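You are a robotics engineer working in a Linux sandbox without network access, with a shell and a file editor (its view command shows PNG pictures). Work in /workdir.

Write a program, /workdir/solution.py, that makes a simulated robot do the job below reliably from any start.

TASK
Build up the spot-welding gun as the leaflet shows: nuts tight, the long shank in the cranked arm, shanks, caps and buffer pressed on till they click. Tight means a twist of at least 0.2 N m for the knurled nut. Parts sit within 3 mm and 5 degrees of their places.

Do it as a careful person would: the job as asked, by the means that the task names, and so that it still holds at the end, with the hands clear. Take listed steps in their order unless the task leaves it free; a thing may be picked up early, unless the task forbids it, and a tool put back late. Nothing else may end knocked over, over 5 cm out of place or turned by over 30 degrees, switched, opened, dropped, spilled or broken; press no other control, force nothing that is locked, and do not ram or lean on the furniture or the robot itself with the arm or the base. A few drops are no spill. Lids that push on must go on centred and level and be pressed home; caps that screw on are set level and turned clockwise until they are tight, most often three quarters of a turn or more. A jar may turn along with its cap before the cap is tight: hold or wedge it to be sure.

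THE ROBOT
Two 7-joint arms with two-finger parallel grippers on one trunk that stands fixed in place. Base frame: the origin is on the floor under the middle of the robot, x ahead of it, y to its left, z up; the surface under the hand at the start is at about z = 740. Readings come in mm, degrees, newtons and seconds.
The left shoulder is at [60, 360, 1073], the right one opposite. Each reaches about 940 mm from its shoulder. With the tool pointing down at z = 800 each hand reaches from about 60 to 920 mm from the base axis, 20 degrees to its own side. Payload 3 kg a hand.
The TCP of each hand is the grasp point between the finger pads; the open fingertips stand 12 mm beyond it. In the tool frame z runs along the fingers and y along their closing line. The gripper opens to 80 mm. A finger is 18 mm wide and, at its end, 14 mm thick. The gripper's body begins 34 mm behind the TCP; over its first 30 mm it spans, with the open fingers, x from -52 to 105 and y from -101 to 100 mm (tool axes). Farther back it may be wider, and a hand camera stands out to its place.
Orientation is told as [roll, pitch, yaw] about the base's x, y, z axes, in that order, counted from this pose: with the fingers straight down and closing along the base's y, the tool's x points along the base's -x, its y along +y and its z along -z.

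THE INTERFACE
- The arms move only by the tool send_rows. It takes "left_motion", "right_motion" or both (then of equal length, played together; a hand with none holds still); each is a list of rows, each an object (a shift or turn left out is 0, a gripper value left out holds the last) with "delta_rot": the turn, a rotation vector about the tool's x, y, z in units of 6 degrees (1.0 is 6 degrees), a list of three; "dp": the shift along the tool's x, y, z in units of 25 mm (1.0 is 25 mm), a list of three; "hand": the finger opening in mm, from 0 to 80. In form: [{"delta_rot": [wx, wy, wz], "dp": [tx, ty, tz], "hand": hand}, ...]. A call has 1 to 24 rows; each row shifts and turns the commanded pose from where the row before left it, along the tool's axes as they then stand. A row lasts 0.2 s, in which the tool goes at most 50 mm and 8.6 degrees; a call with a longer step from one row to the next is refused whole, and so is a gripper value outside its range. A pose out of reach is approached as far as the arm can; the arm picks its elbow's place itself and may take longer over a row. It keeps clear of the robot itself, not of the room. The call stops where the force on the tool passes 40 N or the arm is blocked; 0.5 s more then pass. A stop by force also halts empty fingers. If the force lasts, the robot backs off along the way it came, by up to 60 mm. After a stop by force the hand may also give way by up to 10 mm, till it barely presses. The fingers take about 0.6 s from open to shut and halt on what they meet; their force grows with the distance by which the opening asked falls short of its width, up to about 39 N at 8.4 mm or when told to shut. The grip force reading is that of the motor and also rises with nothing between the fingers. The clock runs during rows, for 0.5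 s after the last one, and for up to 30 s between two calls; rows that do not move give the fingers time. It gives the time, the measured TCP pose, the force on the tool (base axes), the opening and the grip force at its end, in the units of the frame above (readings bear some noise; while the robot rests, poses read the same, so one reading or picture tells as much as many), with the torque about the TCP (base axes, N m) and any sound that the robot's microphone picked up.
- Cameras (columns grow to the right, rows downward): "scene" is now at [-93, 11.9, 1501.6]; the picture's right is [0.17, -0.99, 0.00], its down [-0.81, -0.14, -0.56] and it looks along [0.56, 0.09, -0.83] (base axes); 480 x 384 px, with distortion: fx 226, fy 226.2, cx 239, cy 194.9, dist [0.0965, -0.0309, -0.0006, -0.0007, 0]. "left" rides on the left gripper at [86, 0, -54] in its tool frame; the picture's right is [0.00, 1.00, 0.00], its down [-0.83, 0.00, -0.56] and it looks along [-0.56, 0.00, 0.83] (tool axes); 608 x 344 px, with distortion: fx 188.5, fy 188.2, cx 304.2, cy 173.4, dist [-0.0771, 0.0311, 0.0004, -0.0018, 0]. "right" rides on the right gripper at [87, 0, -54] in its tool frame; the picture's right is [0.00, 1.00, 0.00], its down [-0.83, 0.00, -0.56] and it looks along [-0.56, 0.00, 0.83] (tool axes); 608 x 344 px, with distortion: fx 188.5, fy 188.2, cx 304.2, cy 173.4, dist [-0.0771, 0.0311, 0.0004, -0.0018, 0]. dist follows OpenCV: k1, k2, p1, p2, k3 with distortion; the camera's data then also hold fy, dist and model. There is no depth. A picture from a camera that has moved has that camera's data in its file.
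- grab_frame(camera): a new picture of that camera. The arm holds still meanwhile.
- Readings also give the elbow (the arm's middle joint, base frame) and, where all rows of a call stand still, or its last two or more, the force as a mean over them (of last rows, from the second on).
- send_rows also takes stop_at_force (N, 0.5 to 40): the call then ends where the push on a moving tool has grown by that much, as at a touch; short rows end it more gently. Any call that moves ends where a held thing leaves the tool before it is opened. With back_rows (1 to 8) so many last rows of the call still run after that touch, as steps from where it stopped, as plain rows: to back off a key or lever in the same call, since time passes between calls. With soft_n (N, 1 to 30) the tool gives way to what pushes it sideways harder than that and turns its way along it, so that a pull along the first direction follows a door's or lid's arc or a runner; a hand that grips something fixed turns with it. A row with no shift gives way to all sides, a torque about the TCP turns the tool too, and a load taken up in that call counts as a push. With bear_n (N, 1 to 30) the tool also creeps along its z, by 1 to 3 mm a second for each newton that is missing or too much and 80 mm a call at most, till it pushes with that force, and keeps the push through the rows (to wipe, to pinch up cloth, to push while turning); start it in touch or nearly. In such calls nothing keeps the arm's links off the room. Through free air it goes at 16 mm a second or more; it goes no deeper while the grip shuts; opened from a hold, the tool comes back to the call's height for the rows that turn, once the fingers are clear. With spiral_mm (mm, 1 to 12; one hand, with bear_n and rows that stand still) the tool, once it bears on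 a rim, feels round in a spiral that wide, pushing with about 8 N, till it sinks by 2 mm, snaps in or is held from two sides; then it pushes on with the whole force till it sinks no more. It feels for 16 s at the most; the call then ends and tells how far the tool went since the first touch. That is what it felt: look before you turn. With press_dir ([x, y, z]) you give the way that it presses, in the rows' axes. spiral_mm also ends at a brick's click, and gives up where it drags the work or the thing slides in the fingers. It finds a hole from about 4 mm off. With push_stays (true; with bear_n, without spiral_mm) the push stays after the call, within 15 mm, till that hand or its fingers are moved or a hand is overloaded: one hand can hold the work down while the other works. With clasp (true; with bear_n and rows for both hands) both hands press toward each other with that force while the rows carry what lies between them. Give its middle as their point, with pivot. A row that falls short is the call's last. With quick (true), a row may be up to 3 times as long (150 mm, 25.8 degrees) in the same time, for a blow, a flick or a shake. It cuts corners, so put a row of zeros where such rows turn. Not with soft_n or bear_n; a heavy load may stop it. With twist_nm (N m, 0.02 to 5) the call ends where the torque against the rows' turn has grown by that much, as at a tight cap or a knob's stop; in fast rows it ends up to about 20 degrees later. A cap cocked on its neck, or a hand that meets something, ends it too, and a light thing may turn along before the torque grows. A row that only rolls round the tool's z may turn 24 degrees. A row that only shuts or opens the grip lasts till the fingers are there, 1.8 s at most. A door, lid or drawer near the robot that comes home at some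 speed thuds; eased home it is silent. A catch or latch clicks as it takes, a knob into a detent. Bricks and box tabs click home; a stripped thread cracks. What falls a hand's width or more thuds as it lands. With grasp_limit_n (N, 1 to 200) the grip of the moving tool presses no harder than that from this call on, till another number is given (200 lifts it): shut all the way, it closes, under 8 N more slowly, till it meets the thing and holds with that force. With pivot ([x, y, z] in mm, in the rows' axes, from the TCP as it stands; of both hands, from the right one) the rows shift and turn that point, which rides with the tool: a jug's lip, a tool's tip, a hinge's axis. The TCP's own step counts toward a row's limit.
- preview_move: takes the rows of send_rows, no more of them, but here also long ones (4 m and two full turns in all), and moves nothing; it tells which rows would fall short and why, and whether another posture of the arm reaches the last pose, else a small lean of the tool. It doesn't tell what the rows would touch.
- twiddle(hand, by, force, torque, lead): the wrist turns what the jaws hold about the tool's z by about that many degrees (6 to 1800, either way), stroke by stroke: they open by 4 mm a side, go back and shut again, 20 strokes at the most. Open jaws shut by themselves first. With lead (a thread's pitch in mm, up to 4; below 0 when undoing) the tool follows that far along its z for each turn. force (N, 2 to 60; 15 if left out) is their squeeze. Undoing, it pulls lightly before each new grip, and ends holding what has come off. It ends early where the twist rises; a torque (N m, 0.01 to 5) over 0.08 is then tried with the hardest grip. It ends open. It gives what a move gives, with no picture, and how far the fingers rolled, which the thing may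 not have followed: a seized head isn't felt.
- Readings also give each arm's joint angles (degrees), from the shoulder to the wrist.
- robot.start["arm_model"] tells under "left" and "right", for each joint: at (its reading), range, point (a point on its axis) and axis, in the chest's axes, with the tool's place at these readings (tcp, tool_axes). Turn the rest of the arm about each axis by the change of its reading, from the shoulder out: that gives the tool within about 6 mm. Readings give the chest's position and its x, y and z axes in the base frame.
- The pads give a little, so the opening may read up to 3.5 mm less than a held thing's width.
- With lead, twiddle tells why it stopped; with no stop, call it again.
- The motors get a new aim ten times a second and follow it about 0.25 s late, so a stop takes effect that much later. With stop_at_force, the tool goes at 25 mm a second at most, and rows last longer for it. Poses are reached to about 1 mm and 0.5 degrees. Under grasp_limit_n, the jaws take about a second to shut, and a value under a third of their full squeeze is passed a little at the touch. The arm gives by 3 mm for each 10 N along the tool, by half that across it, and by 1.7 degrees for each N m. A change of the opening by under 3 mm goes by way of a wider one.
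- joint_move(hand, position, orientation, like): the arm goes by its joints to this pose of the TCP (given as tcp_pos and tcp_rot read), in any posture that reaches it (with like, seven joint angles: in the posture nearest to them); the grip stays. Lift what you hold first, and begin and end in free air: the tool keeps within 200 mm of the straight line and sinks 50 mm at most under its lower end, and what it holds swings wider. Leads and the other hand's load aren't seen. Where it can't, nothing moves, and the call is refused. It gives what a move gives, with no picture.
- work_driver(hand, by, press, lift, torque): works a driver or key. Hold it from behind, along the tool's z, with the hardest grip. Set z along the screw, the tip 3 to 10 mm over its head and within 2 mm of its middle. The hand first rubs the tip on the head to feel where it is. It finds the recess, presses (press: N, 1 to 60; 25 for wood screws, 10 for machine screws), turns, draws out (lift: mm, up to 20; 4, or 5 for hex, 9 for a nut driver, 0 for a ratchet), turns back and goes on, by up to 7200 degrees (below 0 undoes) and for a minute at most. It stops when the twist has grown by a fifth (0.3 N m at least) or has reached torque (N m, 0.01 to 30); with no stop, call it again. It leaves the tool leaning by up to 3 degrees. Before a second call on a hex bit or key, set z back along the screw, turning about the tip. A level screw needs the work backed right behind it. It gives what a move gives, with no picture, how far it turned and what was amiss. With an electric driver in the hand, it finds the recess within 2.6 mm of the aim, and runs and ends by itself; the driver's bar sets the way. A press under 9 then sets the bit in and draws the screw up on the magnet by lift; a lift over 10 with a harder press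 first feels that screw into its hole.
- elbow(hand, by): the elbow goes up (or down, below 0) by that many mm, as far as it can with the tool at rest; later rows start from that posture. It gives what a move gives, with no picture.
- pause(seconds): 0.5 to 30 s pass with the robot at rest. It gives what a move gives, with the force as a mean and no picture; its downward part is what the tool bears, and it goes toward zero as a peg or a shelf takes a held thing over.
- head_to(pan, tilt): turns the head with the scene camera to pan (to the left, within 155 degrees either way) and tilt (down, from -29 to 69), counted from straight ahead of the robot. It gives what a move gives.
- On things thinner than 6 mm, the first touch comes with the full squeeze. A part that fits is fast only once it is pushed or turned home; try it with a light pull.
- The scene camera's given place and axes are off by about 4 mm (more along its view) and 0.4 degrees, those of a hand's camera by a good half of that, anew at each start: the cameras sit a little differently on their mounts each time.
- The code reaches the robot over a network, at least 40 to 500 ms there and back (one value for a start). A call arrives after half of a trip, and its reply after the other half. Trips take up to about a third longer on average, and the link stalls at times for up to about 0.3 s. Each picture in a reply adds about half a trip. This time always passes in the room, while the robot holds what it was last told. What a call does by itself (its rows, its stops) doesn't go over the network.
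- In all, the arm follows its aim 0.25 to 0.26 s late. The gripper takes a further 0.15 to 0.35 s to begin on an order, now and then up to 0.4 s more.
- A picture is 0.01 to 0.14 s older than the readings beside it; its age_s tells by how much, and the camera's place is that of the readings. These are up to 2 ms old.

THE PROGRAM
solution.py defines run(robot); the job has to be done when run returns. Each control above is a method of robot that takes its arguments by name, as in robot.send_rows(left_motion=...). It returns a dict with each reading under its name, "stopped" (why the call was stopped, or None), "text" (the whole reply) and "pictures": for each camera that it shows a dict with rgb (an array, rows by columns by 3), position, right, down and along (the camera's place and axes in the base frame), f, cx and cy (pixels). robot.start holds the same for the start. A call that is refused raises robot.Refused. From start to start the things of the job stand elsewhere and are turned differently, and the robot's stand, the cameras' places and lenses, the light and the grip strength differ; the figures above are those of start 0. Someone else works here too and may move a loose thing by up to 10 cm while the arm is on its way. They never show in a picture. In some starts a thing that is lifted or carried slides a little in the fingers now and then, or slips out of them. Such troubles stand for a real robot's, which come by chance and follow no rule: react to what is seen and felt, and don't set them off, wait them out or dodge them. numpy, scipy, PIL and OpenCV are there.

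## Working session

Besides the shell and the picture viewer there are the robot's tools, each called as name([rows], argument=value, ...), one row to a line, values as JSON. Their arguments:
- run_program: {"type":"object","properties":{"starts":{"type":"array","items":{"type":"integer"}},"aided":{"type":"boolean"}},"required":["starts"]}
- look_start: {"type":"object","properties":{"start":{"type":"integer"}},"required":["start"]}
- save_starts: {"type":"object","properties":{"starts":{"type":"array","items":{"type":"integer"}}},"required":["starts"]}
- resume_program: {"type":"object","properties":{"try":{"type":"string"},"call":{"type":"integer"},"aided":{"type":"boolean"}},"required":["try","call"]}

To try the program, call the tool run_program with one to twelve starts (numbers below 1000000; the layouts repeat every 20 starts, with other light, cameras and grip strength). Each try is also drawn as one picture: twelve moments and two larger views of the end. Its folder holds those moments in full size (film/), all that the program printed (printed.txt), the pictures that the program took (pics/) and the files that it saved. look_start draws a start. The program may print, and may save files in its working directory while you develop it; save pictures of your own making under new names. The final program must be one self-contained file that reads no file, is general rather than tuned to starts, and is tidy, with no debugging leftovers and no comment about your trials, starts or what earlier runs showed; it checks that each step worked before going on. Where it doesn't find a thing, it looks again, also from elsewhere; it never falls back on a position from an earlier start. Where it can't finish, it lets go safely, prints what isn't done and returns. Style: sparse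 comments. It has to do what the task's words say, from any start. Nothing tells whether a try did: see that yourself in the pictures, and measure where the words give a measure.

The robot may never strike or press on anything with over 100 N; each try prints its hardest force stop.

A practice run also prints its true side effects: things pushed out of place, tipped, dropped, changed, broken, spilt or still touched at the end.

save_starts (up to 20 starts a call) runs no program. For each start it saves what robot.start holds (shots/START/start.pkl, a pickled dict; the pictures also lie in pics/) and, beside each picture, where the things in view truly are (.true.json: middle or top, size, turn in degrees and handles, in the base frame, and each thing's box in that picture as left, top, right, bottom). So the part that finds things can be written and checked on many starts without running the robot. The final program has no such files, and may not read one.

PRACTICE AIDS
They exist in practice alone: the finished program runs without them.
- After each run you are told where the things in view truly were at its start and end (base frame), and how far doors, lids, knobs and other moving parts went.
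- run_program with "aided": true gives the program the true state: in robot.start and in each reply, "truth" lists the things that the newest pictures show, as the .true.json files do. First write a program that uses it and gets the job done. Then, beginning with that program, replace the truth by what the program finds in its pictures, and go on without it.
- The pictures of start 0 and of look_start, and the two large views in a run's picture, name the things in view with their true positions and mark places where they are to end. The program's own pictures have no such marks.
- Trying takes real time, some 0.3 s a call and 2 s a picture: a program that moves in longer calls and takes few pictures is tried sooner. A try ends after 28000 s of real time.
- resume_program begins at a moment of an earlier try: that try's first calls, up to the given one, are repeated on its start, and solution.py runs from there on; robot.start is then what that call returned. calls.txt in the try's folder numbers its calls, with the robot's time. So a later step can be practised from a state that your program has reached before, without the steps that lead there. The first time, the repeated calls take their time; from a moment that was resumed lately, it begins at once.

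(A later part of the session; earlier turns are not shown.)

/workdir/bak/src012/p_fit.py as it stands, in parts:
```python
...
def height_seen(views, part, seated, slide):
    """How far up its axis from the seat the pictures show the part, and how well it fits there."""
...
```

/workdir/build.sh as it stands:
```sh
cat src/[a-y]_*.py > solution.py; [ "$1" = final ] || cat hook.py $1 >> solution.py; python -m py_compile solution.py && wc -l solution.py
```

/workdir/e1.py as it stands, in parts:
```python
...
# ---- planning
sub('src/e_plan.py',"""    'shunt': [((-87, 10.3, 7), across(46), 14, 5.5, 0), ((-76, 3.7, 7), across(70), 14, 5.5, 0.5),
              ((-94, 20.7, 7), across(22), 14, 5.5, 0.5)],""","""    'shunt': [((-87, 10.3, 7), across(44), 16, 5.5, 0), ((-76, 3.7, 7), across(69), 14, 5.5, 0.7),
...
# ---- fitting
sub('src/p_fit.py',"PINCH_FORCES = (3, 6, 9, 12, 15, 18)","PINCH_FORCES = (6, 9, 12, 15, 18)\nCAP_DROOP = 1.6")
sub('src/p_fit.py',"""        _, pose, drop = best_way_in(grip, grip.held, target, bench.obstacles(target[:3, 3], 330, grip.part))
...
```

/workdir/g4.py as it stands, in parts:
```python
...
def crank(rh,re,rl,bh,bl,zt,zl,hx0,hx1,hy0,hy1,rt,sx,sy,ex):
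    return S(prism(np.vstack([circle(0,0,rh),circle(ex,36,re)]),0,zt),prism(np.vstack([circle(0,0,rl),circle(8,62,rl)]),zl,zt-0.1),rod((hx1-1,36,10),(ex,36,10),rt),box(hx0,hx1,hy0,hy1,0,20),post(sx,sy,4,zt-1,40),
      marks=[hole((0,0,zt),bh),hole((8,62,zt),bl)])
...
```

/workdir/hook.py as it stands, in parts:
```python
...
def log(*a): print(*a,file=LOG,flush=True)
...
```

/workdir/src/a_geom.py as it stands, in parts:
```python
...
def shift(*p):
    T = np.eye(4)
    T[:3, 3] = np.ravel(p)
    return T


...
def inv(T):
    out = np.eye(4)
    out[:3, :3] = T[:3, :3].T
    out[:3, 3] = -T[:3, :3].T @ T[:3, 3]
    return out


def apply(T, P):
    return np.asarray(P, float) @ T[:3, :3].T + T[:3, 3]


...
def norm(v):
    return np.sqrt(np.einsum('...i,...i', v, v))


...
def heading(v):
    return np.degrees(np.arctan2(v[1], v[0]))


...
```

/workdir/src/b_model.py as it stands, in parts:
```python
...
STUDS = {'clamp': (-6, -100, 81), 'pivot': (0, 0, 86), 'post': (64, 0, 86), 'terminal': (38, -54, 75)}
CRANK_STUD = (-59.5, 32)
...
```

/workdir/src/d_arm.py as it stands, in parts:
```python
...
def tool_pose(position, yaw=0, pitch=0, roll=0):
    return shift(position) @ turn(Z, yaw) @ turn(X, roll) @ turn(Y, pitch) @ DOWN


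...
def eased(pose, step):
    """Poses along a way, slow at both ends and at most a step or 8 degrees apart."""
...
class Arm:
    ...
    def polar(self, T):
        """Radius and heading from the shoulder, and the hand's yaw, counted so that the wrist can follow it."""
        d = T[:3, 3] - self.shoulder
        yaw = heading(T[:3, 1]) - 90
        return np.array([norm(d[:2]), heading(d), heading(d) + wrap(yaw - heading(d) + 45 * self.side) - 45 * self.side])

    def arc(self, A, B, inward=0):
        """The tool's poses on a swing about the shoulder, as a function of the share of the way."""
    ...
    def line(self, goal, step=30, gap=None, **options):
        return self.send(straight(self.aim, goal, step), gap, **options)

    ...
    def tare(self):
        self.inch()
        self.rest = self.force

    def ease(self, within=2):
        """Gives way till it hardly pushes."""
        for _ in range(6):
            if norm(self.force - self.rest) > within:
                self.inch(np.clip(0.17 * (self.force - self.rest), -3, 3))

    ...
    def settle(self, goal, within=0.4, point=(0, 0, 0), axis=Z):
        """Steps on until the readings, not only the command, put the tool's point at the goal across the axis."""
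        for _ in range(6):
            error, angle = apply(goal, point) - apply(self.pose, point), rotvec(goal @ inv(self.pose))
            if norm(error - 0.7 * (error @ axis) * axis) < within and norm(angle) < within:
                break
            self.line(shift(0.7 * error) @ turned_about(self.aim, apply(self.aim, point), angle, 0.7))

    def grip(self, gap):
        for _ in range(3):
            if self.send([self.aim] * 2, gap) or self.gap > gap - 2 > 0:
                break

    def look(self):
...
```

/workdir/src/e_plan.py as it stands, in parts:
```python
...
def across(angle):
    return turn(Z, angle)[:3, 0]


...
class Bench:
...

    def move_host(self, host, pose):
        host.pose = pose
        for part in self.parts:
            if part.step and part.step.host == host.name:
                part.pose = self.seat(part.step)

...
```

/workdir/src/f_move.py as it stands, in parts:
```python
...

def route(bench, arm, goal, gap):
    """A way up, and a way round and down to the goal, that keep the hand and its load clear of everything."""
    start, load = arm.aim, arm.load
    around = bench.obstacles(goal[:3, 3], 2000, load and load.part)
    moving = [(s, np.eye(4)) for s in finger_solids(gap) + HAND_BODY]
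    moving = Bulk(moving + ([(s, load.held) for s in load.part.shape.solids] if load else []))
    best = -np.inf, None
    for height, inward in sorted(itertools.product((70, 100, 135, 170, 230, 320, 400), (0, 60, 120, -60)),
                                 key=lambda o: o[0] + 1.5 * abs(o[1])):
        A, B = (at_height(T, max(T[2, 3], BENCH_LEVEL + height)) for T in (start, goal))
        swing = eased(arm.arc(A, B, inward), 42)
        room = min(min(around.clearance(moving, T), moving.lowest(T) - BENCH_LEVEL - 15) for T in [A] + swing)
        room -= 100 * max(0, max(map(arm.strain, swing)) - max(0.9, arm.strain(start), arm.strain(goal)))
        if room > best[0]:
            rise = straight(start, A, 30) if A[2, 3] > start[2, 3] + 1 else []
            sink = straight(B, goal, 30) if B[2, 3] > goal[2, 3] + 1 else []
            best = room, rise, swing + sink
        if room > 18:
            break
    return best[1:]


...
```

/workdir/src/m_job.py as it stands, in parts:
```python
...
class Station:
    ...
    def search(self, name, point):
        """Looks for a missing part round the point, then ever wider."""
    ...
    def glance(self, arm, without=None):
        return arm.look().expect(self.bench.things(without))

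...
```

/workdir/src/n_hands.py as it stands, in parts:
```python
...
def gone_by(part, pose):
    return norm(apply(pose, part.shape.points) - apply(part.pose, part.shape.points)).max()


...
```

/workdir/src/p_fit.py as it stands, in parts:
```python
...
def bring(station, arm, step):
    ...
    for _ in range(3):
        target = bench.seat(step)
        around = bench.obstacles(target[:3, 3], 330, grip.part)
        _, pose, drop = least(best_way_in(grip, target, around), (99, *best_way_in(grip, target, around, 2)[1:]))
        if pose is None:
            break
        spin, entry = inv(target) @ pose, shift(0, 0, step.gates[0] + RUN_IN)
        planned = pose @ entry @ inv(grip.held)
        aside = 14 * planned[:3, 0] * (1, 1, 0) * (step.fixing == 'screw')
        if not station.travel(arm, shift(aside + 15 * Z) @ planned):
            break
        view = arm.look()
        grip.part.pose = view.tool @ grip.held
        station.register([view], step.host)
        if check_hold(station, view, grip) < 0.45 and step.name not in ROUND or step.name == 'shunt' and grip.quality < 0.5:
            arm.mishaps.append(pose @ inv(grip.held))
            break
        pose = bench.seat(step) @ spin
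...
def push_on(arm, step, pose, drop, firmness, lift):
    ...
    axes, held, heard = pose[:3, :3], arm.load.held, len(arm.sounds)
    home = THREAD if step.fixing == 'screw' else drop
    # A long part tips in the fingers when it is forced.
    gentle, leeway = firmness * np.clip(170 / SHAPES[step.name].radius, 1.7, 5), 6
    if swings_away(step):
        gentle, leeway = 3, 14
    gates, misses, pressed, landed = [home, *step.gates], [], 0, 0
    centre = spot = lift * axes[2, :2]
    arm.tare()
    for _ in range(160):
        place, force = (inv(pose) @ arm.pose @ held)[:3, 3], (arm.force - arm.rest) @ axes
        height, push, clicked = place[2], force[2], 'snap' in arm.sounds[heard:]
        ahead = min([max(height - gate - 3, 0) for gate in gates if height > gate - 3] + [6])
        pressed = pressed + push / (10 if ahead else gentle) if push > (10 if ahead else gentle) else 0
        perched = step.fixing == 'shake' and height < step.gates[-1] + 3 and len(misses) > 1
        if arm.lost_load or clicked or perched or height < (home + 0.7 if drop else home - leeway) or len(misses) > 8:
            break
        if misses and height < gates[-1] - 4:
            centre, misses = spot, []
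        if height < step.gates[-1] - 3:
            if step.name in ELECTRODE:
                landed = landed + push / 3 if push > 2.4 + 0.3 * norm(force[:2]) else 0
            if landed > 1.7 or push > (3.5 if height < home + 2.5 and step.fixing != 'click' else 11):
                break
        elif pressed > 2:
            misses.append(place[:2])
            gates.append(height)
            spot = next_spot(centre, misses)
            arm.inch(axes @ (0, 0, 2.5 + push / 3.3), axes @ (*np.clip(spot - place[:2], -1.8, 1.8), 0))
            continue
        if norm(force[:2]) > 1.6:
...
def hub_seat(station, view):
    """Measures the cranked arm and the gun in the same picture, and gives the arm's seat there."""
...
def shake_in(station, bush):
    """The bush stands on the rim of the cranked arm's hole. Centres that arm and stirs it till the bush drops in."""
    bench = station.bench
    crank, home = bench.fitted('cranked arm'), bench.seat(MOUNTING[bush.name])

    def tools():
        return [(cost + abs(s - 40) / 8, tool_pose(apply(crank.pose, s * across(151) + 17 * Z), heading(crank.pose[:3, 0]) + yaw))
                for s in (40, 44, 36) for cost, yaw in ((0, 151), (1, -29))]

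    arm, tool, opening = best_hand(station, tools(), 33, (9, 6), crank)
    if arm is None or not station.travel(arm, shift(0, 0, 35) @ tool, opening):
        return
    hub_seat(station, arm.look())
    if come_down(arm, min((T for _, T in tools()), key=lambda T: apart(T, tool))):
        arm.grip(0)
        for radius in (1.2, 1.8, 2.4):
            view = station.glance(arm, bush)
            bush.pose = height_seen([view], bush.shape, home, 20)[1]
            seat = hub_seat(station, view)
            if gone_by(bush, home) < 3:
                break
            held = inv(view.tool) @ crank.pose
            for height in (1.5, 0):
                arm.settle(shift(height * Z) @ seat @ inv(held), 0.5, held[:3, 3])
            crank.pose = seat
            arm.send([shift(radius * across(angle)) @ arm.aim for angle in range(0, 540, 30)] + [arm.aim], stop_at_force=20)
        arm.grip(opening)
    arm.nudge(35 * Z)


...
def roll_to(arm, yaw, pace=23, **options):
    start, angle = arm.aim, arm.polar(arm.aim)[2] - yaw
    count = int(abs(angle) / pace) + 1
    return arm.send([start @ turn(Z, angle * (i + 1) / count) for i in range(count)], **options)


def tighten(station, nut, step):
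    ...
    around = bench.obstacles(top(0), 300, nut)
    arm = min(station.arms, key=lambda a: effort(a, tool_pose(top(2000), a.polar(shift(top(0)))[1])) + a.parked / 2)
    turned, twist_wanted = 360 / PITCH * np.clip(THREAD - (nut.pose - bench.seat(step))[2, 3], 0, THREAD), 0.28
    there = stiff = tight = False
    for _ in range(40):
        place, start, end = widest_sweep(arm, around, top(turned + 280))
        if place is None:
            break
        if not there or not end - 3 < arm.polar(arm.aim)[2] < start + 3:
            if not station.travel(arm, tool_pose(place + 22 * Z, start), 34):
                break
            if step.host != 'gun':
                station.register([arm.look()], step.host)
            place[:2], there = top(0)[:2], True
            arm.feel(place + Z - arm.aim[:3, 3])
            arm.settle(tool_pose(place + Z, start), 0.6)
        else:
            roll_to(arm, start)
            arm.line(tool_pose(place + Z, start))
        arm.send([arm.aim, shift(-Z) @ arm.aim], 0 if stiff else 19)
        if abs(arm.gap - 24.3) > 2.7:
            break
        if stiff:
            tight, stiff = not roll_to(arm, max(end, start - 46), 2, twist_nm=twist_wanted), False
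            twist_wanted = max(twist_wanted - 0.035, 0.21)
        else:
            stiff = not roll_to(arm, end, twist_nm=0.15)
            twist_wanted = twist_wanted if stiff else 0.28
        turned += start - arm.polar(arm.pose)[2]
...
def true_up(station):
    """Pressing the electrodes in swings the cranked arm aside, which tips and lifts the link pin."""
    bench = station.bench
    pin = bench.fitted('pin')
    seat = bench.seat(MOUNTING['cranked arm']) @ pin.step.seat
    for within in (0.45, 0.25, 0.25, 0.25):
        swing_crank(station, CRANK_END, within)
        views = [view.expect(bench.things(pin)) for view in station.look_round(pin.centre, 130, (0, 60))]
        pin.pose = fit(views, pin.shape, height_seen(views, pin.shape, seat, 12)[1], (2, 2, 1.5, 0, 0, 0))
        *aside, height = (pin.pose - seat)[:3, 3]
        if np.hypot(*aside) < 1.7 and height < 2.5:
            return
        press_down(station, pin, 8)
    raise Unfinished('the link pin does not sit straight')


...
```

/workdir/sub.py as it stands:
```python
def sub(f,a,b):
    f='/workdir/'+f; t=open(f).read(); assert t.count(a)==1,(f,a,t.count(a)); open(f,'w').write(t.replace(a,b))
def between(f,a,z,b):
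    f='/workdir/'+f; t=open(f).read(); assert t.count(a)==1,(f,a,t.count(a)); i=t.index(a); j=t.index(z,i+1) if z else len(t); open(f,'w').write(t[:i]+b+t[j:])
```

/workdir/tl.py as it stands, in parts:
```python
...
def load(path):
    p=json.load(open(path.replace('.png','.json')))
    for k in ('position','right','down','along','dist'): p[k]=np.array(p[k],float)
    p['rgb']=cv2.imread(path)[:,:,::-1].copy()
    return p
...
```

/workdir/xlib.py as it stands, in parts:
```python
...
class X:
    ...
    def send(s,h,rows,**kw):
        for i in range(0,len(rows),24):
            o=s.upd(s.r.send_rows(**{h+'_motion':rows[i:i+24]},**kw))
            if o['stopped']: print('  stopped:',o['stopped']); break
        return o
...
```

```bash
cd /workdir && python lg.py 020_start81 0 | cut -c1-170; python lg.py 020_start80 5 | cut -c1-170; python lg.py 020_start85 0,1,2,3,4,5,6,7,8,9,10,11,12,13,14,15,16,17,18 v | grep -B3 -A2 "its limit" | cut -c1-250; for s in 76 77 78 79 80 81 82 84 85 86; do python lg.py 020_start$s 20 | grep 'register\|pin\|press' | cut -c1-70 | tr '\n' '|'; echo; done
```

```text
STEP 0 straight arm t102.5 pic20
 choose 4.0 fit L9/0 y-73 straight arm [436.8 267.9 750.7] t0 <T[0.2 1.1 -0.7] t0 y-0> 0s
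  approach p21 q0.89 off [-0.1 0.2 0.0] 0.1  <T[0.4 1.0 -0.7] t0 y-0>
  take gap 15.5/16.0 q0.79  <T[-0.5 0.7 -0.8] t0 y-0>
  hold p23 1.02/0.80 [-0.5 -0.1 2.3] [-0.4 2.0 -0.2]  <T[-0.1 0.6 0.9] t2 y0>
 !push failed calls 20 at [-0.3 -0.3 22.0] drop 0 misses  [] pitch 8
  hold p24 1.00/0.80 [-0.1 0.0 1.1] [-0.2 2.6 -0.1]  <T[-0.3 0.3 0.2] t2 y-0>
 !push failed calls 19 at [0.3 -0.0 21.9] drop 0 misses  [] pitch 6
 !set_down
 !search straight arm [501.3 725.4 751.5]
  elbow sag 109
 !review 3 last p27 forgot [] found ['straight arm [502.2 727.5 750.5] t0 <T[-0.2 0.5 -0.5] t0 y0>'] missing []
 choose 0.2 fit L0/0 y59 straight arm [502.2 727.5 750.5] t0 <T[-0.2 0.5 -0.5] t0 y0> 0s
  approach p28 q0.79 off [-0.4 -1.0 0.2] 0.1  <T[0.2 1.5 -0.7] t0 y-0>
  take gap 15.5/16.0 q0.74  <T[-0.2 1.4 -1.0] t0 y-0>
  hold p30 1.09/0.81 [0.1 0.0 0.7] [-0.2 -0.9 0.1]  <T[-0.7 -0.2 -0.2] t0 y-0>
  push calls 27 at [0.4 -0.1 0.9] drop 0 misses  [] pitch 1
  hold p31 1.01/0.81 [-0.0 0.1 -0.3] [-0.4 -0.7 0.1]  <T[0.1 0.4 -1.3] t0 y-0>
  seen [32] h1.0 q0.81  <T[-0.0 1.0 -0.0] t0 y0>
  fast []
STEP 5 sleeve t522.6 pic44
 choose 0.5 fit L0/0 y-59 sleeve [336.9 -247.7 755.1] t0 <T[0.1 -0.3 -0.1] t0> 1s
  approach p45 q0.69 off [0.1 -0.5 -0.0] 0.0  <T[0.1 0.2 -0.0] t0>
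  take gap 18.2/19.6 q0.65  <T[-0.3 -0.7 -0.8] t0>
  elbow sag 67
  hold p47 0.78/0.65 [-0.4 0.1 -0.1] [-0.0 -8.2 0.0]  <T[0.1 0.2 -0.5] t0>
  hold p48 0.70/0.65 [0.0 0.0 0.0] [0.0 0.0 0.0]  <T[-0.5 0.3 -0.8] t8>
 !push failed calls 22 at [1.1 0.6 25.2] drop 0 misses  [] pitch 8
  hold p49 0.88/0.65 [0.0 0.0 0.0] [0.0 0.0 0.0]  <T[0.4 -0.6 -1.0] t5>
  push calls 24 at [-1.3 0.3 1.2] drop 0 misses  [] pitch 8
  seen [50] h-0.0 q0.42  <T[0.2 -0.0 -0.2] t0>
  fast []
    [964] l 2  t1881.8 [578.6 249.4 822.9] r[0.1 0.1 82.9] F[-0.5 0.2 2.1] M[0.01 0.06 0.01] gap 25.0 gf 40.3 q[-6 23 17 131 -14 28 105] 
    [965] l 13 {'twist_nm': 0.15} t1885.2 [578.9 249.2 822.0] r[0.0 0.0 162.8] F[-1.3 -0.9 -0.3] M[-0.01 0.01 0.01] gap 25.0 gf 40.1 q[-51 46 61 126 -60 46 -146] 
    [966] l 1  t1887.0 [578.9 249.2 822.0] r[-0.1 0.0 163.0] F[-0.4 -0.3 -0.4] M[0.0 0.01 -0.04] gap 34.0 gf 0.0 q[-51 46 61 126 -60 46 -146] 
    [967] l 13  t1889.3 [578.8 248.7 822.2] r[-0.3 -0.1 -93.9] F[-0.5 0.3 -0.8] M[0.01 0.01 0.01] gap 34.0 gf 0.1 q[-39 34 48 128 -44 37 -52] {row 7 (left hand): the force on the tool passed its limit at 40 N (the readings are from after the stop)'}
    [968] l 24  t1895.1 [579.9 248.6 824.7] r[0.1 -0.1 83.1] F[0.4 0.8 -0.2] M[-0.02 0.0 0.04] gap 34.0 gf 0.1 q[-5 23 16 130 -13 28 104] 
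    [969] l 2  t1897.3 [579.6 248.7 824.6] r[0.2 -0.1 83.0] F[-0.6 -0.1 2.5] M[-0.01 0.04 0.0] gap 24.7 gf 40.1 q[-5 23 16 130 -13 28 104] 
  register p124 host [0.1 0.6 35.0] -1.4  <T[-0.0 -0.2 0.0] t0 y-1>|  register p125 host [-0.1 0.4 35.0] -0.5  <T[0.5 0.1 0.0] t0 y-1>|  register p126 host [-0.3 0.3 35.0] -0.3  <T[-0.1 -0.2 0.0] t0 y0>|  pin [0.1 0.5 1.3]  <T[0.0 1.0 -0.0] t0>|
  register p131 host [0.3 0.2 35.0] -1.0  <T[-0.6 -0.0 -0.3] t0 y0>|  register p132 host [-0.3 0.1 35.0] 0.2  <T[0.2 -0.2 -0.3] t0 y-0>|  pin [-0.1 0.3 1.1]  <T[-0.3 0.0 -0.1] t0>|
  register p143 host [-0.5 0.2 35.0] -0.5  <T[-1.2 0.2 0.1] t0 y-1>|  register p144 host [-0.7 0.1 35.0] 0.0  <T[-1.4 -0.2 0.1] t0 y-0>|  pin [-0.4 0.1 1.1]  <T[-0.6 1.0 0.2] t0>|
  register p144 host [-0.9 0.1 35.0] -1.7  <T[0.6 1.2 -0.2] t0 y-0>|  register p145 host [-1.1 -0.0 35.0] -0.6  <T[0.3 1.5 -0.2] t0 y-0>|  register p146 host [-1.2 -0.1 35.0] -0.3  <T[-0.1 1.2 -0.2] t0 y0>|  pin [-0.3 0.3 0.8]  <T[-0.3 1.8 0.2] t0>|
  register p147 host [-0.6 0.5 35.0] 0.7  <T[-0.2 -0.8 -0.2] t0 y-1>|  register p148 host [-0.1 0.4 35.0] 0.8  <T[-0.0 -0.4 -0.2] t0 y-1>|  register p149 host [0.1 0.2 35.0] 0.4  <T[-0.4 0.1 -0.2] t0 y-0>|  pin [-0.2 0.2 2.0]  <T[0.0 -0.2 -1.0] t0>|
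  register p139 host [0.1 0.4 35.0] -1.1  <T[-0.9 0.6 -0.0] t0 y0>|  register p140 host [-0.3 -0.0 35.0] -0.5  <T[0.4 0.9 -0.0] t0 y-0>|  register p141 host [-0.5 -0.2 35.0] -0.3  <T[-0.2 0.6 -0.0] t0 y0>|  pin [-0.4 0.1 1.5]  <T[-0.1 0.4 -0.3] t0>|
  register p127 host [-1.0 0.7 35.0] -2.7  <T[-0.2 -0.1 -0.0] t0 y-0>|  register p128 host [-1.4 0.3 35.0] -0.8  <T[0.0 -0.5 -0.0] t0 y-0>|  register p129 host [-0.9 -0.2 35.0] -0.7  <T[0.7 0.9 -0.0] t0 y-0>|  register p130 host [-1.0 -0.2 35.0] -0.2  <T[0.4 0.5 -0.0] t0 y0>|  pin [-0.3 0.1 1.3]  <T[0.4 1.0 -0.1] t0>|
  register p119 host [-0.7 0.2 35.0] -2.4  <T[-0.6 0.0 0.6] t0 y0>|  register p120 host [-1.3 0.0 35.0] -0.3  <T[-0.4 -0.6 0.6] t0 y0>|  pin [-0.6 0.1 0.8]  <T[-0.2 0.8 1.0] t0>|
  register p137 host [-1.2 0.5 35.0] -1.9  <T[0.1 -1.0 0.7] t0 y-0>|  register p138 host [-1.6 0.2 35.0] -0.2  <T[-0.3 -0.2 0.7] t0 y0>|  pin [-0.9 0.1 1.2]  <T[0.3 0.2 0.6] t0>|
  register p115 host [-0.8 0.2 35.0] -2.2  <T[-0.5 -0.4 -0.2] t0 y0>|  register p116 host [-1.0 0.2 35.0] -0.4  <T[-0.0 -0.6 -0.2] t0 y-1>|  pin [-0.3 0.1 1.3]  <T[-0.4 -0.2 -0.3] t0>|
```

```bash
cd /workdir && python lg.py 020_start85 15 v | grep -v 'pic\| l 1 \| l 3 ' | cut -c1-200 | sed 's/F\[.*q\[/q[/' | head -40; python - <<'EOF'
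import glob,re,collections
for f in sorted(glob.glob('/workdir/runs/0[12][90]_start*/log.txt')):
    step=None; best=collections.defaultdict(int); prev=None
    for l in open(f):
        if l.startswith('STEP'): step=int(l.split()[1])
        m=re.search(r' q\[([-\d ]+)\]',l)
        if m:
            q=[int(x) for x in m[1].split()]
            if 'twist_nm' in l and prev: best[step]=max(best[step],abs(q[2]-prev[2]))
            prev=q
    if best: print(f.split('/')[-2],dict(best))
EOF
```

```text
 choose 2.8 fit R17/0 y-195 nut [390.8 212.1 747.2] t0 <T[0.2 -0.1 -0.2] t0> 1s
    [905] l 15  t1767.4 [307.3 539.6 1040.9] r[-0.2 -0.1 -9.9] q[-25 -44 -11 162 -8 62 -39] 
  elbow sag 98
    [906] r elbow {'by': 200} t1768.9 [311.7 -539.7 1038.3] r[-0.2 0.0 10.2] q[-17 -45 -18 162 -15 62 -33] 
    [907] r 24  t1774.6 [471.5 96.1 896.2] r[0.1 15.8 145.1] q[38 25 14 113 -30 46 -73] 
    [908] r 8  t1777.1 [387.7 213.9 801.9] r[-0.1 18.1 165.1] q[50 42 14 101 -43 42 -71] 
  approach p104 q0.84 off [0.1 0.3 -0.1] 0.0  <T[0.1 -0.4 -0.1] t0>
    [910] r 7 {'stop_at_force': 6} t1780.1 [390.1 213.4 774.0] r[0.0 18.1 165.1] q[50 45 13 100 -45 40 -70] 
    [911] r 1  t1781.2 [389.1 213.0 773.1] r[-0.1 18.1 165.1] q[50 45 13 100 -45 40 -70] 
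    [912] r 7 {'stop_at_force': 5} t1783.5 [389.0 212.6 755.7] r[0.0 18.1 165.1] q[51 47 13 99 -46 39 -69] 
    [913] r 2  t1785.2 [388.9 212.6 755.5] r[0.0 18.1 165.1] q[51 47 12 99 -46 39 -69] 
    [915] r 4 {'stop_at_force': 16} t1787.8 [388.2 211.5 765.0] r[0.0 18.1 165.1] q[51 46 13 100 -45 39 -69] 
  take gap 24.1/25.2 q0.00  <T[0.1 -0.6 0.8] t0>
    [916] r 5  t1789.9 [389.3 211.6 875.6] r[0.0 18.0 165.1] q[47 34 18 103 -39 47 -76] 
    [917] r 8  t1792.4 [591.4 249.9 854.9] r[-0.3 18.0 179.0] q[41 60 17 62 -36 52 -110] 
  register p106 host [-0.9 0.4 35.0] -0.3  <T[0.4 -0.4 0.7] t0 y0>
  hold p106 59.59/0.00 [0.0 0.0 0.0] [0.0 0.0 0.0]  <T[0.3 -0.4 0.1] t0>
    [919] r 1  t1794.6 [590.6 250.0 851.9] r[0.1 18.1 179.5] q[41 60 17 62 -36 52 -110] 
    [920] r 5 {'stop_at_force': 5} t1796.6 [589.7 249.2 838.2] r[0.1 18.0 179.5] q[41 61 16 62 -37 51 -110] 
    [921] r 4 {'stop_at_force': 5} t1798.2 [576.7 249.5 838.8] r[0.1 18.1 179.5] q[42 59 16 66 -37 50 -108] 
    [922] r 1  t1799.3 [576.8 249.4 838.7] r[0.1 18.0 179.5] q[41 59 16 66 -37 50 -108] 
    [923] r 1  t1800.4 [575.5 250.1 839.8] r[0.1 18.1 179.5] q[42 59 16 66 -37 50 -108] 
    [924] r 1  t1801.5 [576.5 250.2 838.3] r[0.0 18.0 179.5] q[42 59 16 65 -37 50 -108] 
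    [925] r 3  t1803.0 [576.6 250.1 838.3] r[0.1 18.0 179.5] q[42 59 16 65 -37 50 -108] 
    [926] r 3  t1804.5 [575.6 250.0 834.0] r[0.1 18.0 179.5] q[42 60 16 65 -37 50 -108] 
    [927] r 3  t1806.0 [576.5 250.0 831.9] r[0.1 18.1 179.5] q[42 60 16 65 -37 50 -108] 
    [928] r 3  t1807.5 [576.5 250.3 830.3] r[0.1 18.0 179.5] q[42 60 16 65 -37 50 -108] 
    [929] r 3  t1809.0 [576.7 250.5 829.4] r[0.1 18.0 179.5] q[42 60 16 65 -38 50 -108] 
    [930] r 3  t1810.5 [576.3 250.4 827.7] r[0.1 18.0 179.5] q[42 60 16 65 -38 50 -108] 
    [931] r 3  t1812.0 [576.3 250.1 826.2] r[0.1 18.0 179.5] q[42 61 16 65 -38 49 -108] 
    [932] r 3  t1813.5 [575.6 249.7 825.1] r[0.1 18.1 179.5] q[42 60 16 65 -38 49 -108] 
    [933] r 3  t1815.0 [575.9 249.6 822.9] r[0.1 18.1 179.5] q[42 61 16 65 -38 49 -108] 
    [934] r 3  t1816.5 [576.2 249.8 822.9] r[0.2 17.9 179.5] q[42 61 16 64 -38 50 -108] 
    [935] r 3  t1818.0 [576.3 249.7 822.8] r[-0.1 17.9 179.9] q[42 61 16 65 -38 49 -108] 
    [936] r 3  t1819.5 [576.3 249.7 822.8] r[-0.1 17.9 179.9] q[42 61 16 65 -38 49 -108] 
    [937] r 3  t1821.0 [576.3 249.7 822.8] r[-0.1 17.9 179.9] q[42 61 16 65 -38 49 -108] 
    [938] r 3  t1822.5 [576.0 249.5 822.8] r[-0.2 17.9 180.0] q[41 61 16 65 -38 49 -108] 
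  push calls 14 at [0.3 0.5 8.8] drop 0 misses  [] pitch 18
    [939] r 2  t1824.2 [576.3 248.2 820.7] r[-0.2 17.9 179.9] q[41 61 16 66 -38 48 -108] 
    [940] r 3  t1825.7 [576.1 248.4 856.3] r[-0.2 17.9 179.9] q[41 57 17 67 -37 51 -109] 
019_start64 {2: 48, 11: 50, 12: 51, 14: 50, 15: 41}
019_start65 {2: 48, 11: 51, 12: 50, 14: 50, 15: 41}
019_start66 {2: 53, 11: 50, 12: 49, 14: 51, 15: 48}
019_start67 {2: 53, 11: 51, 12: 50, 14: 52, 15: 50}
019_start68 {2: 51, 11: 52, 12: 52, 14: 52, 15: 53}
019_start69 {2: 50, 11: 50, 12: 51, 14: 51, 15: 46}
019_start70 {2: 50, 11: 52, 12: 52, 14: 52, 15: 54}
019_start72 {2: 50, 11: 46, 12: 51, 14: 52, 15: 52}
019_start73 {2: 50, 11: 49, 12: 51, 14: 50, 15: 47}
019_start74 {2: 49, 11: 46, 12: 51, 14: 47, 15: 42}
019_start75 {2: 51, 11: 51, 12: 51, 14: 50, 15: 44}
020_start76 {2: 50, 11: 51, 12: 51, 14: 49, 15: 52}
020_start77 {2: 49, 11: 48, 12: 50, 14: 51, 15: 52}
020_start78 {2: 49, 11: 51, 12: 52, 14: 50, 15: 52}
020_start79 {2: 50, 11: 48, 12: 51, 14: 50, 15: 39}
020_start80 {2: 52, 11: 50, 12: 51, 14: 50, 15: 50}
020_start81 {2: 51, 11: 54, 12: 54, 14: 52, 15: 45}
020_start82 {2: 50, 11: 51, 12: 51, 14: 51, 15: 48}
020_start83 {2: 49, 11: 50, 12: 49, 14: 53}
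020_start84 {2: 46, 11: 50, 12: 51, 14: 51, 15: 49}
020_start85 {2: 47, 11: 51, 12: 48, 14: 49, 15: 45}
020_start86 {2: 53, 11: 48, 12: 49, 14: 51, 15: 48}
020_start87 {2: 53}
```

```bash
cd /workdir && python lg.py 020_start85 15 v | grep -v 'pic' | cut -c1-200 | sed 's/F\[.*q\[/q[/' | sed -n 41,62p; python lg.py 020_start76 12 v | grep -v 'pic' | cut -c1-200 | sed 's/F\[.*q\[/q[/' | grep -B1 -A2 twist | head -12;  python lg.py 020_start76 14 v | grep -v 'pic' | cut -c1-200 | sed 's/F\[.*q\[/q[/' | grep -B1 -A2 twist | tail -16; grep -l "its limit" runs/019*/log.txt runs/017*/log.txt runs/018*/log.txt
```

```text
    [941] r 24  t1831.6 [451.1 -480.2 997.3] r[-0.5 3.6 46.5] q[-8 -18 -8 149 -8 50 -57] 
    [942] r 7  t1833.9 [305.1 -537.2 1038.1] r[0.1 -0.3 9.8] q[-23 -46 -13 163 -10 62 -37] 
    [943] r 1  t1835.0 [311.0 -540.2 1040.2] r[0.0 0.3 9.9] q[-22 -44 -13 162 -10 62 -37] 
    [944] l 17  t1839.4 [580.7 248.0 844.5] r[0.0 -0.4 83.2] q[-5 20 16 131 -12 30 104] 
  register p107 host [-0.9 0.1 35.0] -0.3  <T[0.7 -1.5 0.7] t0 y0>
    [946] l 8 {'stop_at_force': 5} t1842.8 [579.2 249.3 822.8] r[0.0 -0.4 83.2] q[-6 23 17 131 -15 28 106] 
    [947] l 1  t1844.0 [579.3 248.9 824.1] r[0.2 0.3 83.2] q[-7 23 18 130 -14 28 105] 
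    [948] l 1  t1845.1 [578.2 249.4 824.0] r[-0.2 0.1 83.2] q[-6 23 17 131 -14 28 105] 
    [949] l 2  t1846.8 [578.4 249.2 823.9] r[-0.2 0.1 83.2] q[-6 23 17 131 -14 28 105] 
    [950] l 13 {'twist_nm': 0.15} t1850.3 [578.1 249.5 822.8] r[0.0 0.1 162.8] q[-51 45 61 126 -60 46 -146] 
    [951] l 1  t1851.8 [578.3 249.3 821.8] r[0.0 0.1 163.0] q[-51 45 61 126 -60 46 -146] 
    [952] l 13  t1855.5 [578.1 249.9 823.3] r[-0.3 -0.1 83.7] q[-6 23 17 131 -14 27 106] 
    [953] l 1  t1856.6 [578.5 249.7 825.4] r[0.2 0.0 82.6] q[-6 23 17 131 -14 28 104] 
    [954] l 2  t1858.4 [578.4 249.9 825.4] r[0.1 0.1 82.6] q[-6 23 17 131 -14 28 104] 
    [955] l 13 {'twist_nm': 0.15} t1861.8 [578.0 249.5 824.6] r[0.0 -0.2 162.5] q[-51 46 62 126 -60 47 -146] 
    [956] l 1  t1864.0 [578.0 249.6 824.6] r[0.0 -0.2 162.4] q[-51 46 62 126 -60 47 -146] 
    [957] l 13  t1867.6 [578.4 249.6 824.3] r[0.3 -0.2 83.5] q[-6 23 17 131 -14 28 106] 
    [958] l 1  t1868.7 [578.4 249.0 824.1] r[0.3 0.0 83.3] q[-6 23 17 131 -14 28 105] 
    [959] l 2  t1870.4 [578.7 249.3 824.0] r[-0.1 -0.2 83.3] q[-6 23 17 131 -14 28 106] 
    [960] l 13 {'twist_nm': 0.15} t1873.9 [578.3 249.4 822.9] r[0.0 0.2 162.7] q[-51 46 61 126 -61 46 -146] 
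    [961] l 1  t1875.4 [578.3 249.4 822.9] r[-0.1 0.3 162.8] q[-51 46 61 126 -61 46 -146] 
    [962] l 13  t1879.0 [578.7 249.9 822.7] r[0.0 0.1 83.5] q[-6 23 17 131 -14 28 105] 
    [729] l 2  t1102.7 [596.3 26.4 834.6] r[0.0 0.1 63.1] q[33 33 -2 109 2 38 94] 
    [730] l 13 {'twist_nm': 0.15} t1105.8 [595.9 26.3 833.7] r[-0.1 0.4 142.7] q[-12 46 48 106 -46 48 -158] 
    [731] l 1  t1107.0 [595.9 27.3 832.6] r[-0.2 0.2 142.9] q[-12 46 48 106 -46 48 -157] 
    [732] l 13  t1110.4 [595.7 26.7 833.3] r[0.2 -0.1 63.4] q[33 33 -2 109 1 38 94] 
--
    [734] l 2  t1112.4 [596.6 27.5 834.2] r[-0.2 0.2 62.8] q[33 33 -1 109 2 38 94] 
    [735] l 13 {'twist_nm': 0.15} t1115.6 [594.9 26.9 833.1] r[0.0 -0.3 142.9] q[-12 47 48 106 -46 49 -158] 
    [736] l 1  t1117.5 [594.8 26.9 833.1] r[0.0 -0.2 142.7] q[-12 47 48 106 -46 49 -158] 
    [737] l 13  t1120.9 [596.3 27.1 832.7] r[0.0 0.2 63.5] q[35 33 -3 109 3 38 93] 
--
    [739] l 2  t1123.5 [596.1 26.6 832.8] r[-0.4 -0.1 62.9] q[35 33 -3 109 2 37 93] 
    [740] l 13 {'twist_nm': 0.15} t1126.7 [595.6 26.5 831.6] r[0.0 0.1 142.7] q[-12 47 48 106 -46 48 -158] 
    [915] r 3  t1412.1 [541.4 52.0 874.7] r[0.0 0.3 -54.4] q[40 29 1 109 0 42 95] 
--
    [920] r 2  t1424.1 [541.7 52.5 822.3] r[0.1 -0.1 145.5] q[10 40 32 106 -31 42 -86] 
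    [921] r 5 {'twist_nm': 0.15} t1425.7 [542.2 52.3 821.8] r[0.0 -0.2 35.3] q[29 36 12 108 -11 38 12] 
    [922] r 1  t1426.9 [541.4 52.2 822.3] r[0.0 -0.2 35.8] q[29 35 12 108 -11 37 12] 
    [923] r 5  t1428.6 [541.9 52.6 822.5] r[0.1 0.4 146.1] q[11 40 32 106 -31 42 -86] 
--
    [925] r 2  t1431.3 [542.1 51.9 823.6] r[-0.2 0.0 145.5] q[10 40 32 107 -31 42 -86] 
    [926] r 5 {'twist_nm': 0.15} t1433.1 [541.8 51.9 823.1] r[0.2 -0.1 40.2] q[28 36 13 108 -12 38 8] {row 5 (right hand): the torque grew by the a
    [927] r 1  t1434.3 [541.8 51.9 822.8] r[0.2 -0.1 40.2] q[28 36 13 108 -12 38 8] 
    [928] r 5  t1436.0 [540.9 53.0 823.3] r[-0.2 0.2 146.3] q[11 40 32 107 -31 42 -86] 
--
    [930] r 2  t1438.2 [541.8 52.3 823.1] r[-0.1 0.1 145.8] q[11 40 32 107 -31 42 -86] 
    [931] r 24 {'twist_nm': 0.28} t1439.5 [541.9 52.2 823.1] r[0.0 0.1 141.8] q[11 40 31 107 -30 42 -82] {row 3 (right hand): the torque grew by the
    [932] r 1  t1440.6 [541.9 52.2 823.1] r[0.0 0.1 142.1] q[11 40 31 107 -30 42 -83] 
    [933] r 2  t1441.6 [541.9 52.2 823.1] r[0.0 0.1 142.1] q[11 40 31 107 -30 42 -83] 
runs/017_start42/log.txt
runs/017_start44/log.txt
runs/017_start45/log.txt
runs/017_start47/log.txt
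runs/017_start50/log.txt
runs/018_start55/log.txt
```

```bash
cd /workdir && export OMP_NUM_THREADS=1 PYTHONPATH=.:$PYTHONPATH && cat > ed.py <<'EOF'
from sub import *
sub('src/p_fit.py','''        arm.grip(0)
        for radius in (1.2, 1.8, 2.4):
            view = station.glance(arm, bush)
            bush.pose = height_seen([view], bush.shape, home, 20)[1]
            seat = hub_seat(station, view)
            if gone_by(bush, home) < 3:
                break
            held = inv(view.tool) @ crank.pose
            for height in (1.5, 0):
                arm.settle(shift(height * Z) @ seat @ inv(held), 0.5, held[:3, 3])
            crank.pose = seat
            arm.send([shift(radius * across(angle)) @ arm.aim for angle in range(0, 540, 30)] + [arm.aim], stop_at_force=20)
        arm.grip(opening)
''','''        arm.tare()
        arm.grip(0)
        view = arm.look()
        seat = hub_seat(station, view)
        held = inv(view.tool) @ crank.pose
        middle = seat @ inv(held)
        for radius in (1.3, 2.1, 2.9, 3.6):
            arm.send([shift(radius * across(angle)) @ middle for angle in range(0, 540, 30)] + [middle], stop_at_force=12)
            arm.ease(2.5)
            bush.pose = height_seen([station.glance(arm, bush)], bush.shape, home, 20)[1]
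            if gone_by(bush, home) < 8:
                break
        crank.pose = seat
        arm.grip(opening)
''')
sub('src/p_fit.py','''        if not there or not end - 3 < arm.polar(arm.aim)[2] < start + 3:
            if not station.travel''','''        if there and end - 3 < arm.polar(arm.aim)[2] < start + 3 and roll_to(arm, start):
            arm.line(tool_pose(place + Z, start))
        else:
            if not station.travel''')
sub('src/p_fit.py','''        else:
            roll_to(arm, start)
            arm.line(tool_pose(place + Z, start))
''','')
sub('src/p_fit.py','(0.45, 0.25, 0.25, 0.25)','(0.38, 0.25, 0.25, 0.25)')
sub('src/p_fit.py','''        aside = 14 * planned[:3, 0] * (1, 1, 0) * (step.fixing == 'screw')
''','''        aside = 14 * across(heading((arm.pose @ grip.held - pose)[:3, 3])) * (step.fixing == 'screw')
''')
sub('src/e_plan.py','''    def move_host(self''','''    def studs(self):
        cranks = [p for p in self.parts if p.name == 'cranked arm']
        return np.vstack([apply(self.gun, list(STUDS.values()))] + [apply(p.pose, (*CRANK_STUD, 40)) for p in cranks])

    def move_host(self''')
sub('src/f_move.py','''def route(bench''','''def stud_distance(bench, way, held):
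    """How near a carried nut comes to the axes of the studs, on whose threads it would catch."""
    track = np.array([(way(t) @ held)[:2, 3] for t in np.linspace(0, 1, 21)])
    distances = norm(np.linspace(track[:-1], track[1:], 15).reshape(-1, 1, 2) - bench.studs()[:, :2])
    return distances[:, distances[0] > 10].min()


def route(bench''')
sub('src/f_move.py','''        swing = eased(arm.arc(A, B, inward), 42)
''','''        way = arm.arc(A, B, inward)
        swing = eased(way, 42)
''')
sub('src/f_move.py','''        if room > best[0]:''','''        if load and load.part.name == 'nut':
            room = min(room, 2 * stud_distance(bench, way, load.held))
        if room > best[0]:''')
sub('src/f_move.py','(0, 60, 120, -60))','(0, 25, -25, 60, 120, -60))')
EOF
python ed.py && sh build.sh && grep -n "def heading" -A3 src/a_geom.py && grep -n "def apply" -A4 src/a_geom.py; (timeout 560 python fake.py 3 > /tmp/f3.txt 2>&1 &) ; timeout 500 python smoke.py; grep -v '^    ' runs/fs/log.txt | head -12
```

```text
2772 solution.py
68:def heading(v):
69-    return np.degrees(np.arctan2(v[1], v[0]))
70-
71-
44:def apply(T, P):
45-    return np.asarray(P, float) @ T[:3, :3].T + T[:3, 3]
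46-
47-
48-def rotvec(T):
on_seat True
False [ 0.   0.  19.7]
 !shake
  hub p1 [-0.2 0.0] 0.1
  hub p2 [-0.3 0.0] -0.0
  seen [3] h19.6 q0.92 
  seen [4] h19.6 q0.92 
  seen [5] h19.6 q0.91 
  seen [6] h19.6 q0.91 
 !seen [] h0.0 q0.05 
 !seen [7, 8] h19.7 q0.86 
 !not fast []
 !reseat long shank 4:0.0 15:0.0 rock9 []
STEP 20 check
```

```bash
cd /workdir && python - <<'EOF'
import glob,re,collections
c=collections.Counter()
for f in sorted(glob.glob('/workdir/runs/0[12][790]_start*/log.txt')):
    step=None
    for l in open(f):
        if l.startswith('STEP'): step=int(l.split()[1])
        m=re.search(r"'heard': '([^']*)'",l)
        if m: c[(step,m[1])]+=1
print(sorted(c.items(),key=lambda o:o[0][0] or 0))
EOF
sleep 200; cat /tmp/f3.txt; python lg.py f3 | cut -c1-150
```

```text
[((0, 'thud'), 1), ((3, 'snap'), 35), ((6, 'thud'), 1), ((7, 'thud thud thud'), 1), ((16, 'snap'), 29), ((17, 'snap'), 29), ((18, 'snap pop'), 20), ((18, 'snap'), 32), ((18, 'pop'), 4), ((19, 'pop'), 10), ((19, 'snap'), 30), ((19, 'snap pop'), 17)]
fitted 20
== f3
SURVEY gun [545.3 140.2 739.5] missing [] cpu 20
STEP 7 large bush t553.6 pic49
 choose 32.4 relay R-36/0 y89 large bush [645.3 -196.0 751.8] t180 3s
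 !set_down
 !search large bush [375.0 225.0 755.1]
 !review 3 last p54 forgot [] found ['large bush [374.5 225.1 751.6] t73'] missing []
 choose 8.0 relay R-9/0 y-180 large bush [374.5 225.1 751.6] t73 2s
 !set_down
 !search large bush [350.0 75.0 752.9]
 !review 3 last p59 forgot [] found ['large bush [349.9 75.2 751.5] t0'] missing []
STEP 16 short shank t1505.4 pic100
 choose 9.6 relay R0/0 y89 short shank [446.7 -104.0 755.9] t89 2s
 !set_down
 !search short shank [350.0 -0.1 747.3]
 !review 3 last p105 forgot [] found ['short shank [349.9 0.1 747.6] t89'] missing []
STEP 20 check
 !seen [125, 126] h-0.2 q0.97 
END calls 1106 pics 126 sim 1818.4 real 61 cpu 62 MB 377
```

```bash
cd /workdir && mkdir -p bak/src021 && cp src/* bak/src021/ && sh build.sh
```

```text
2772 solution.py
```

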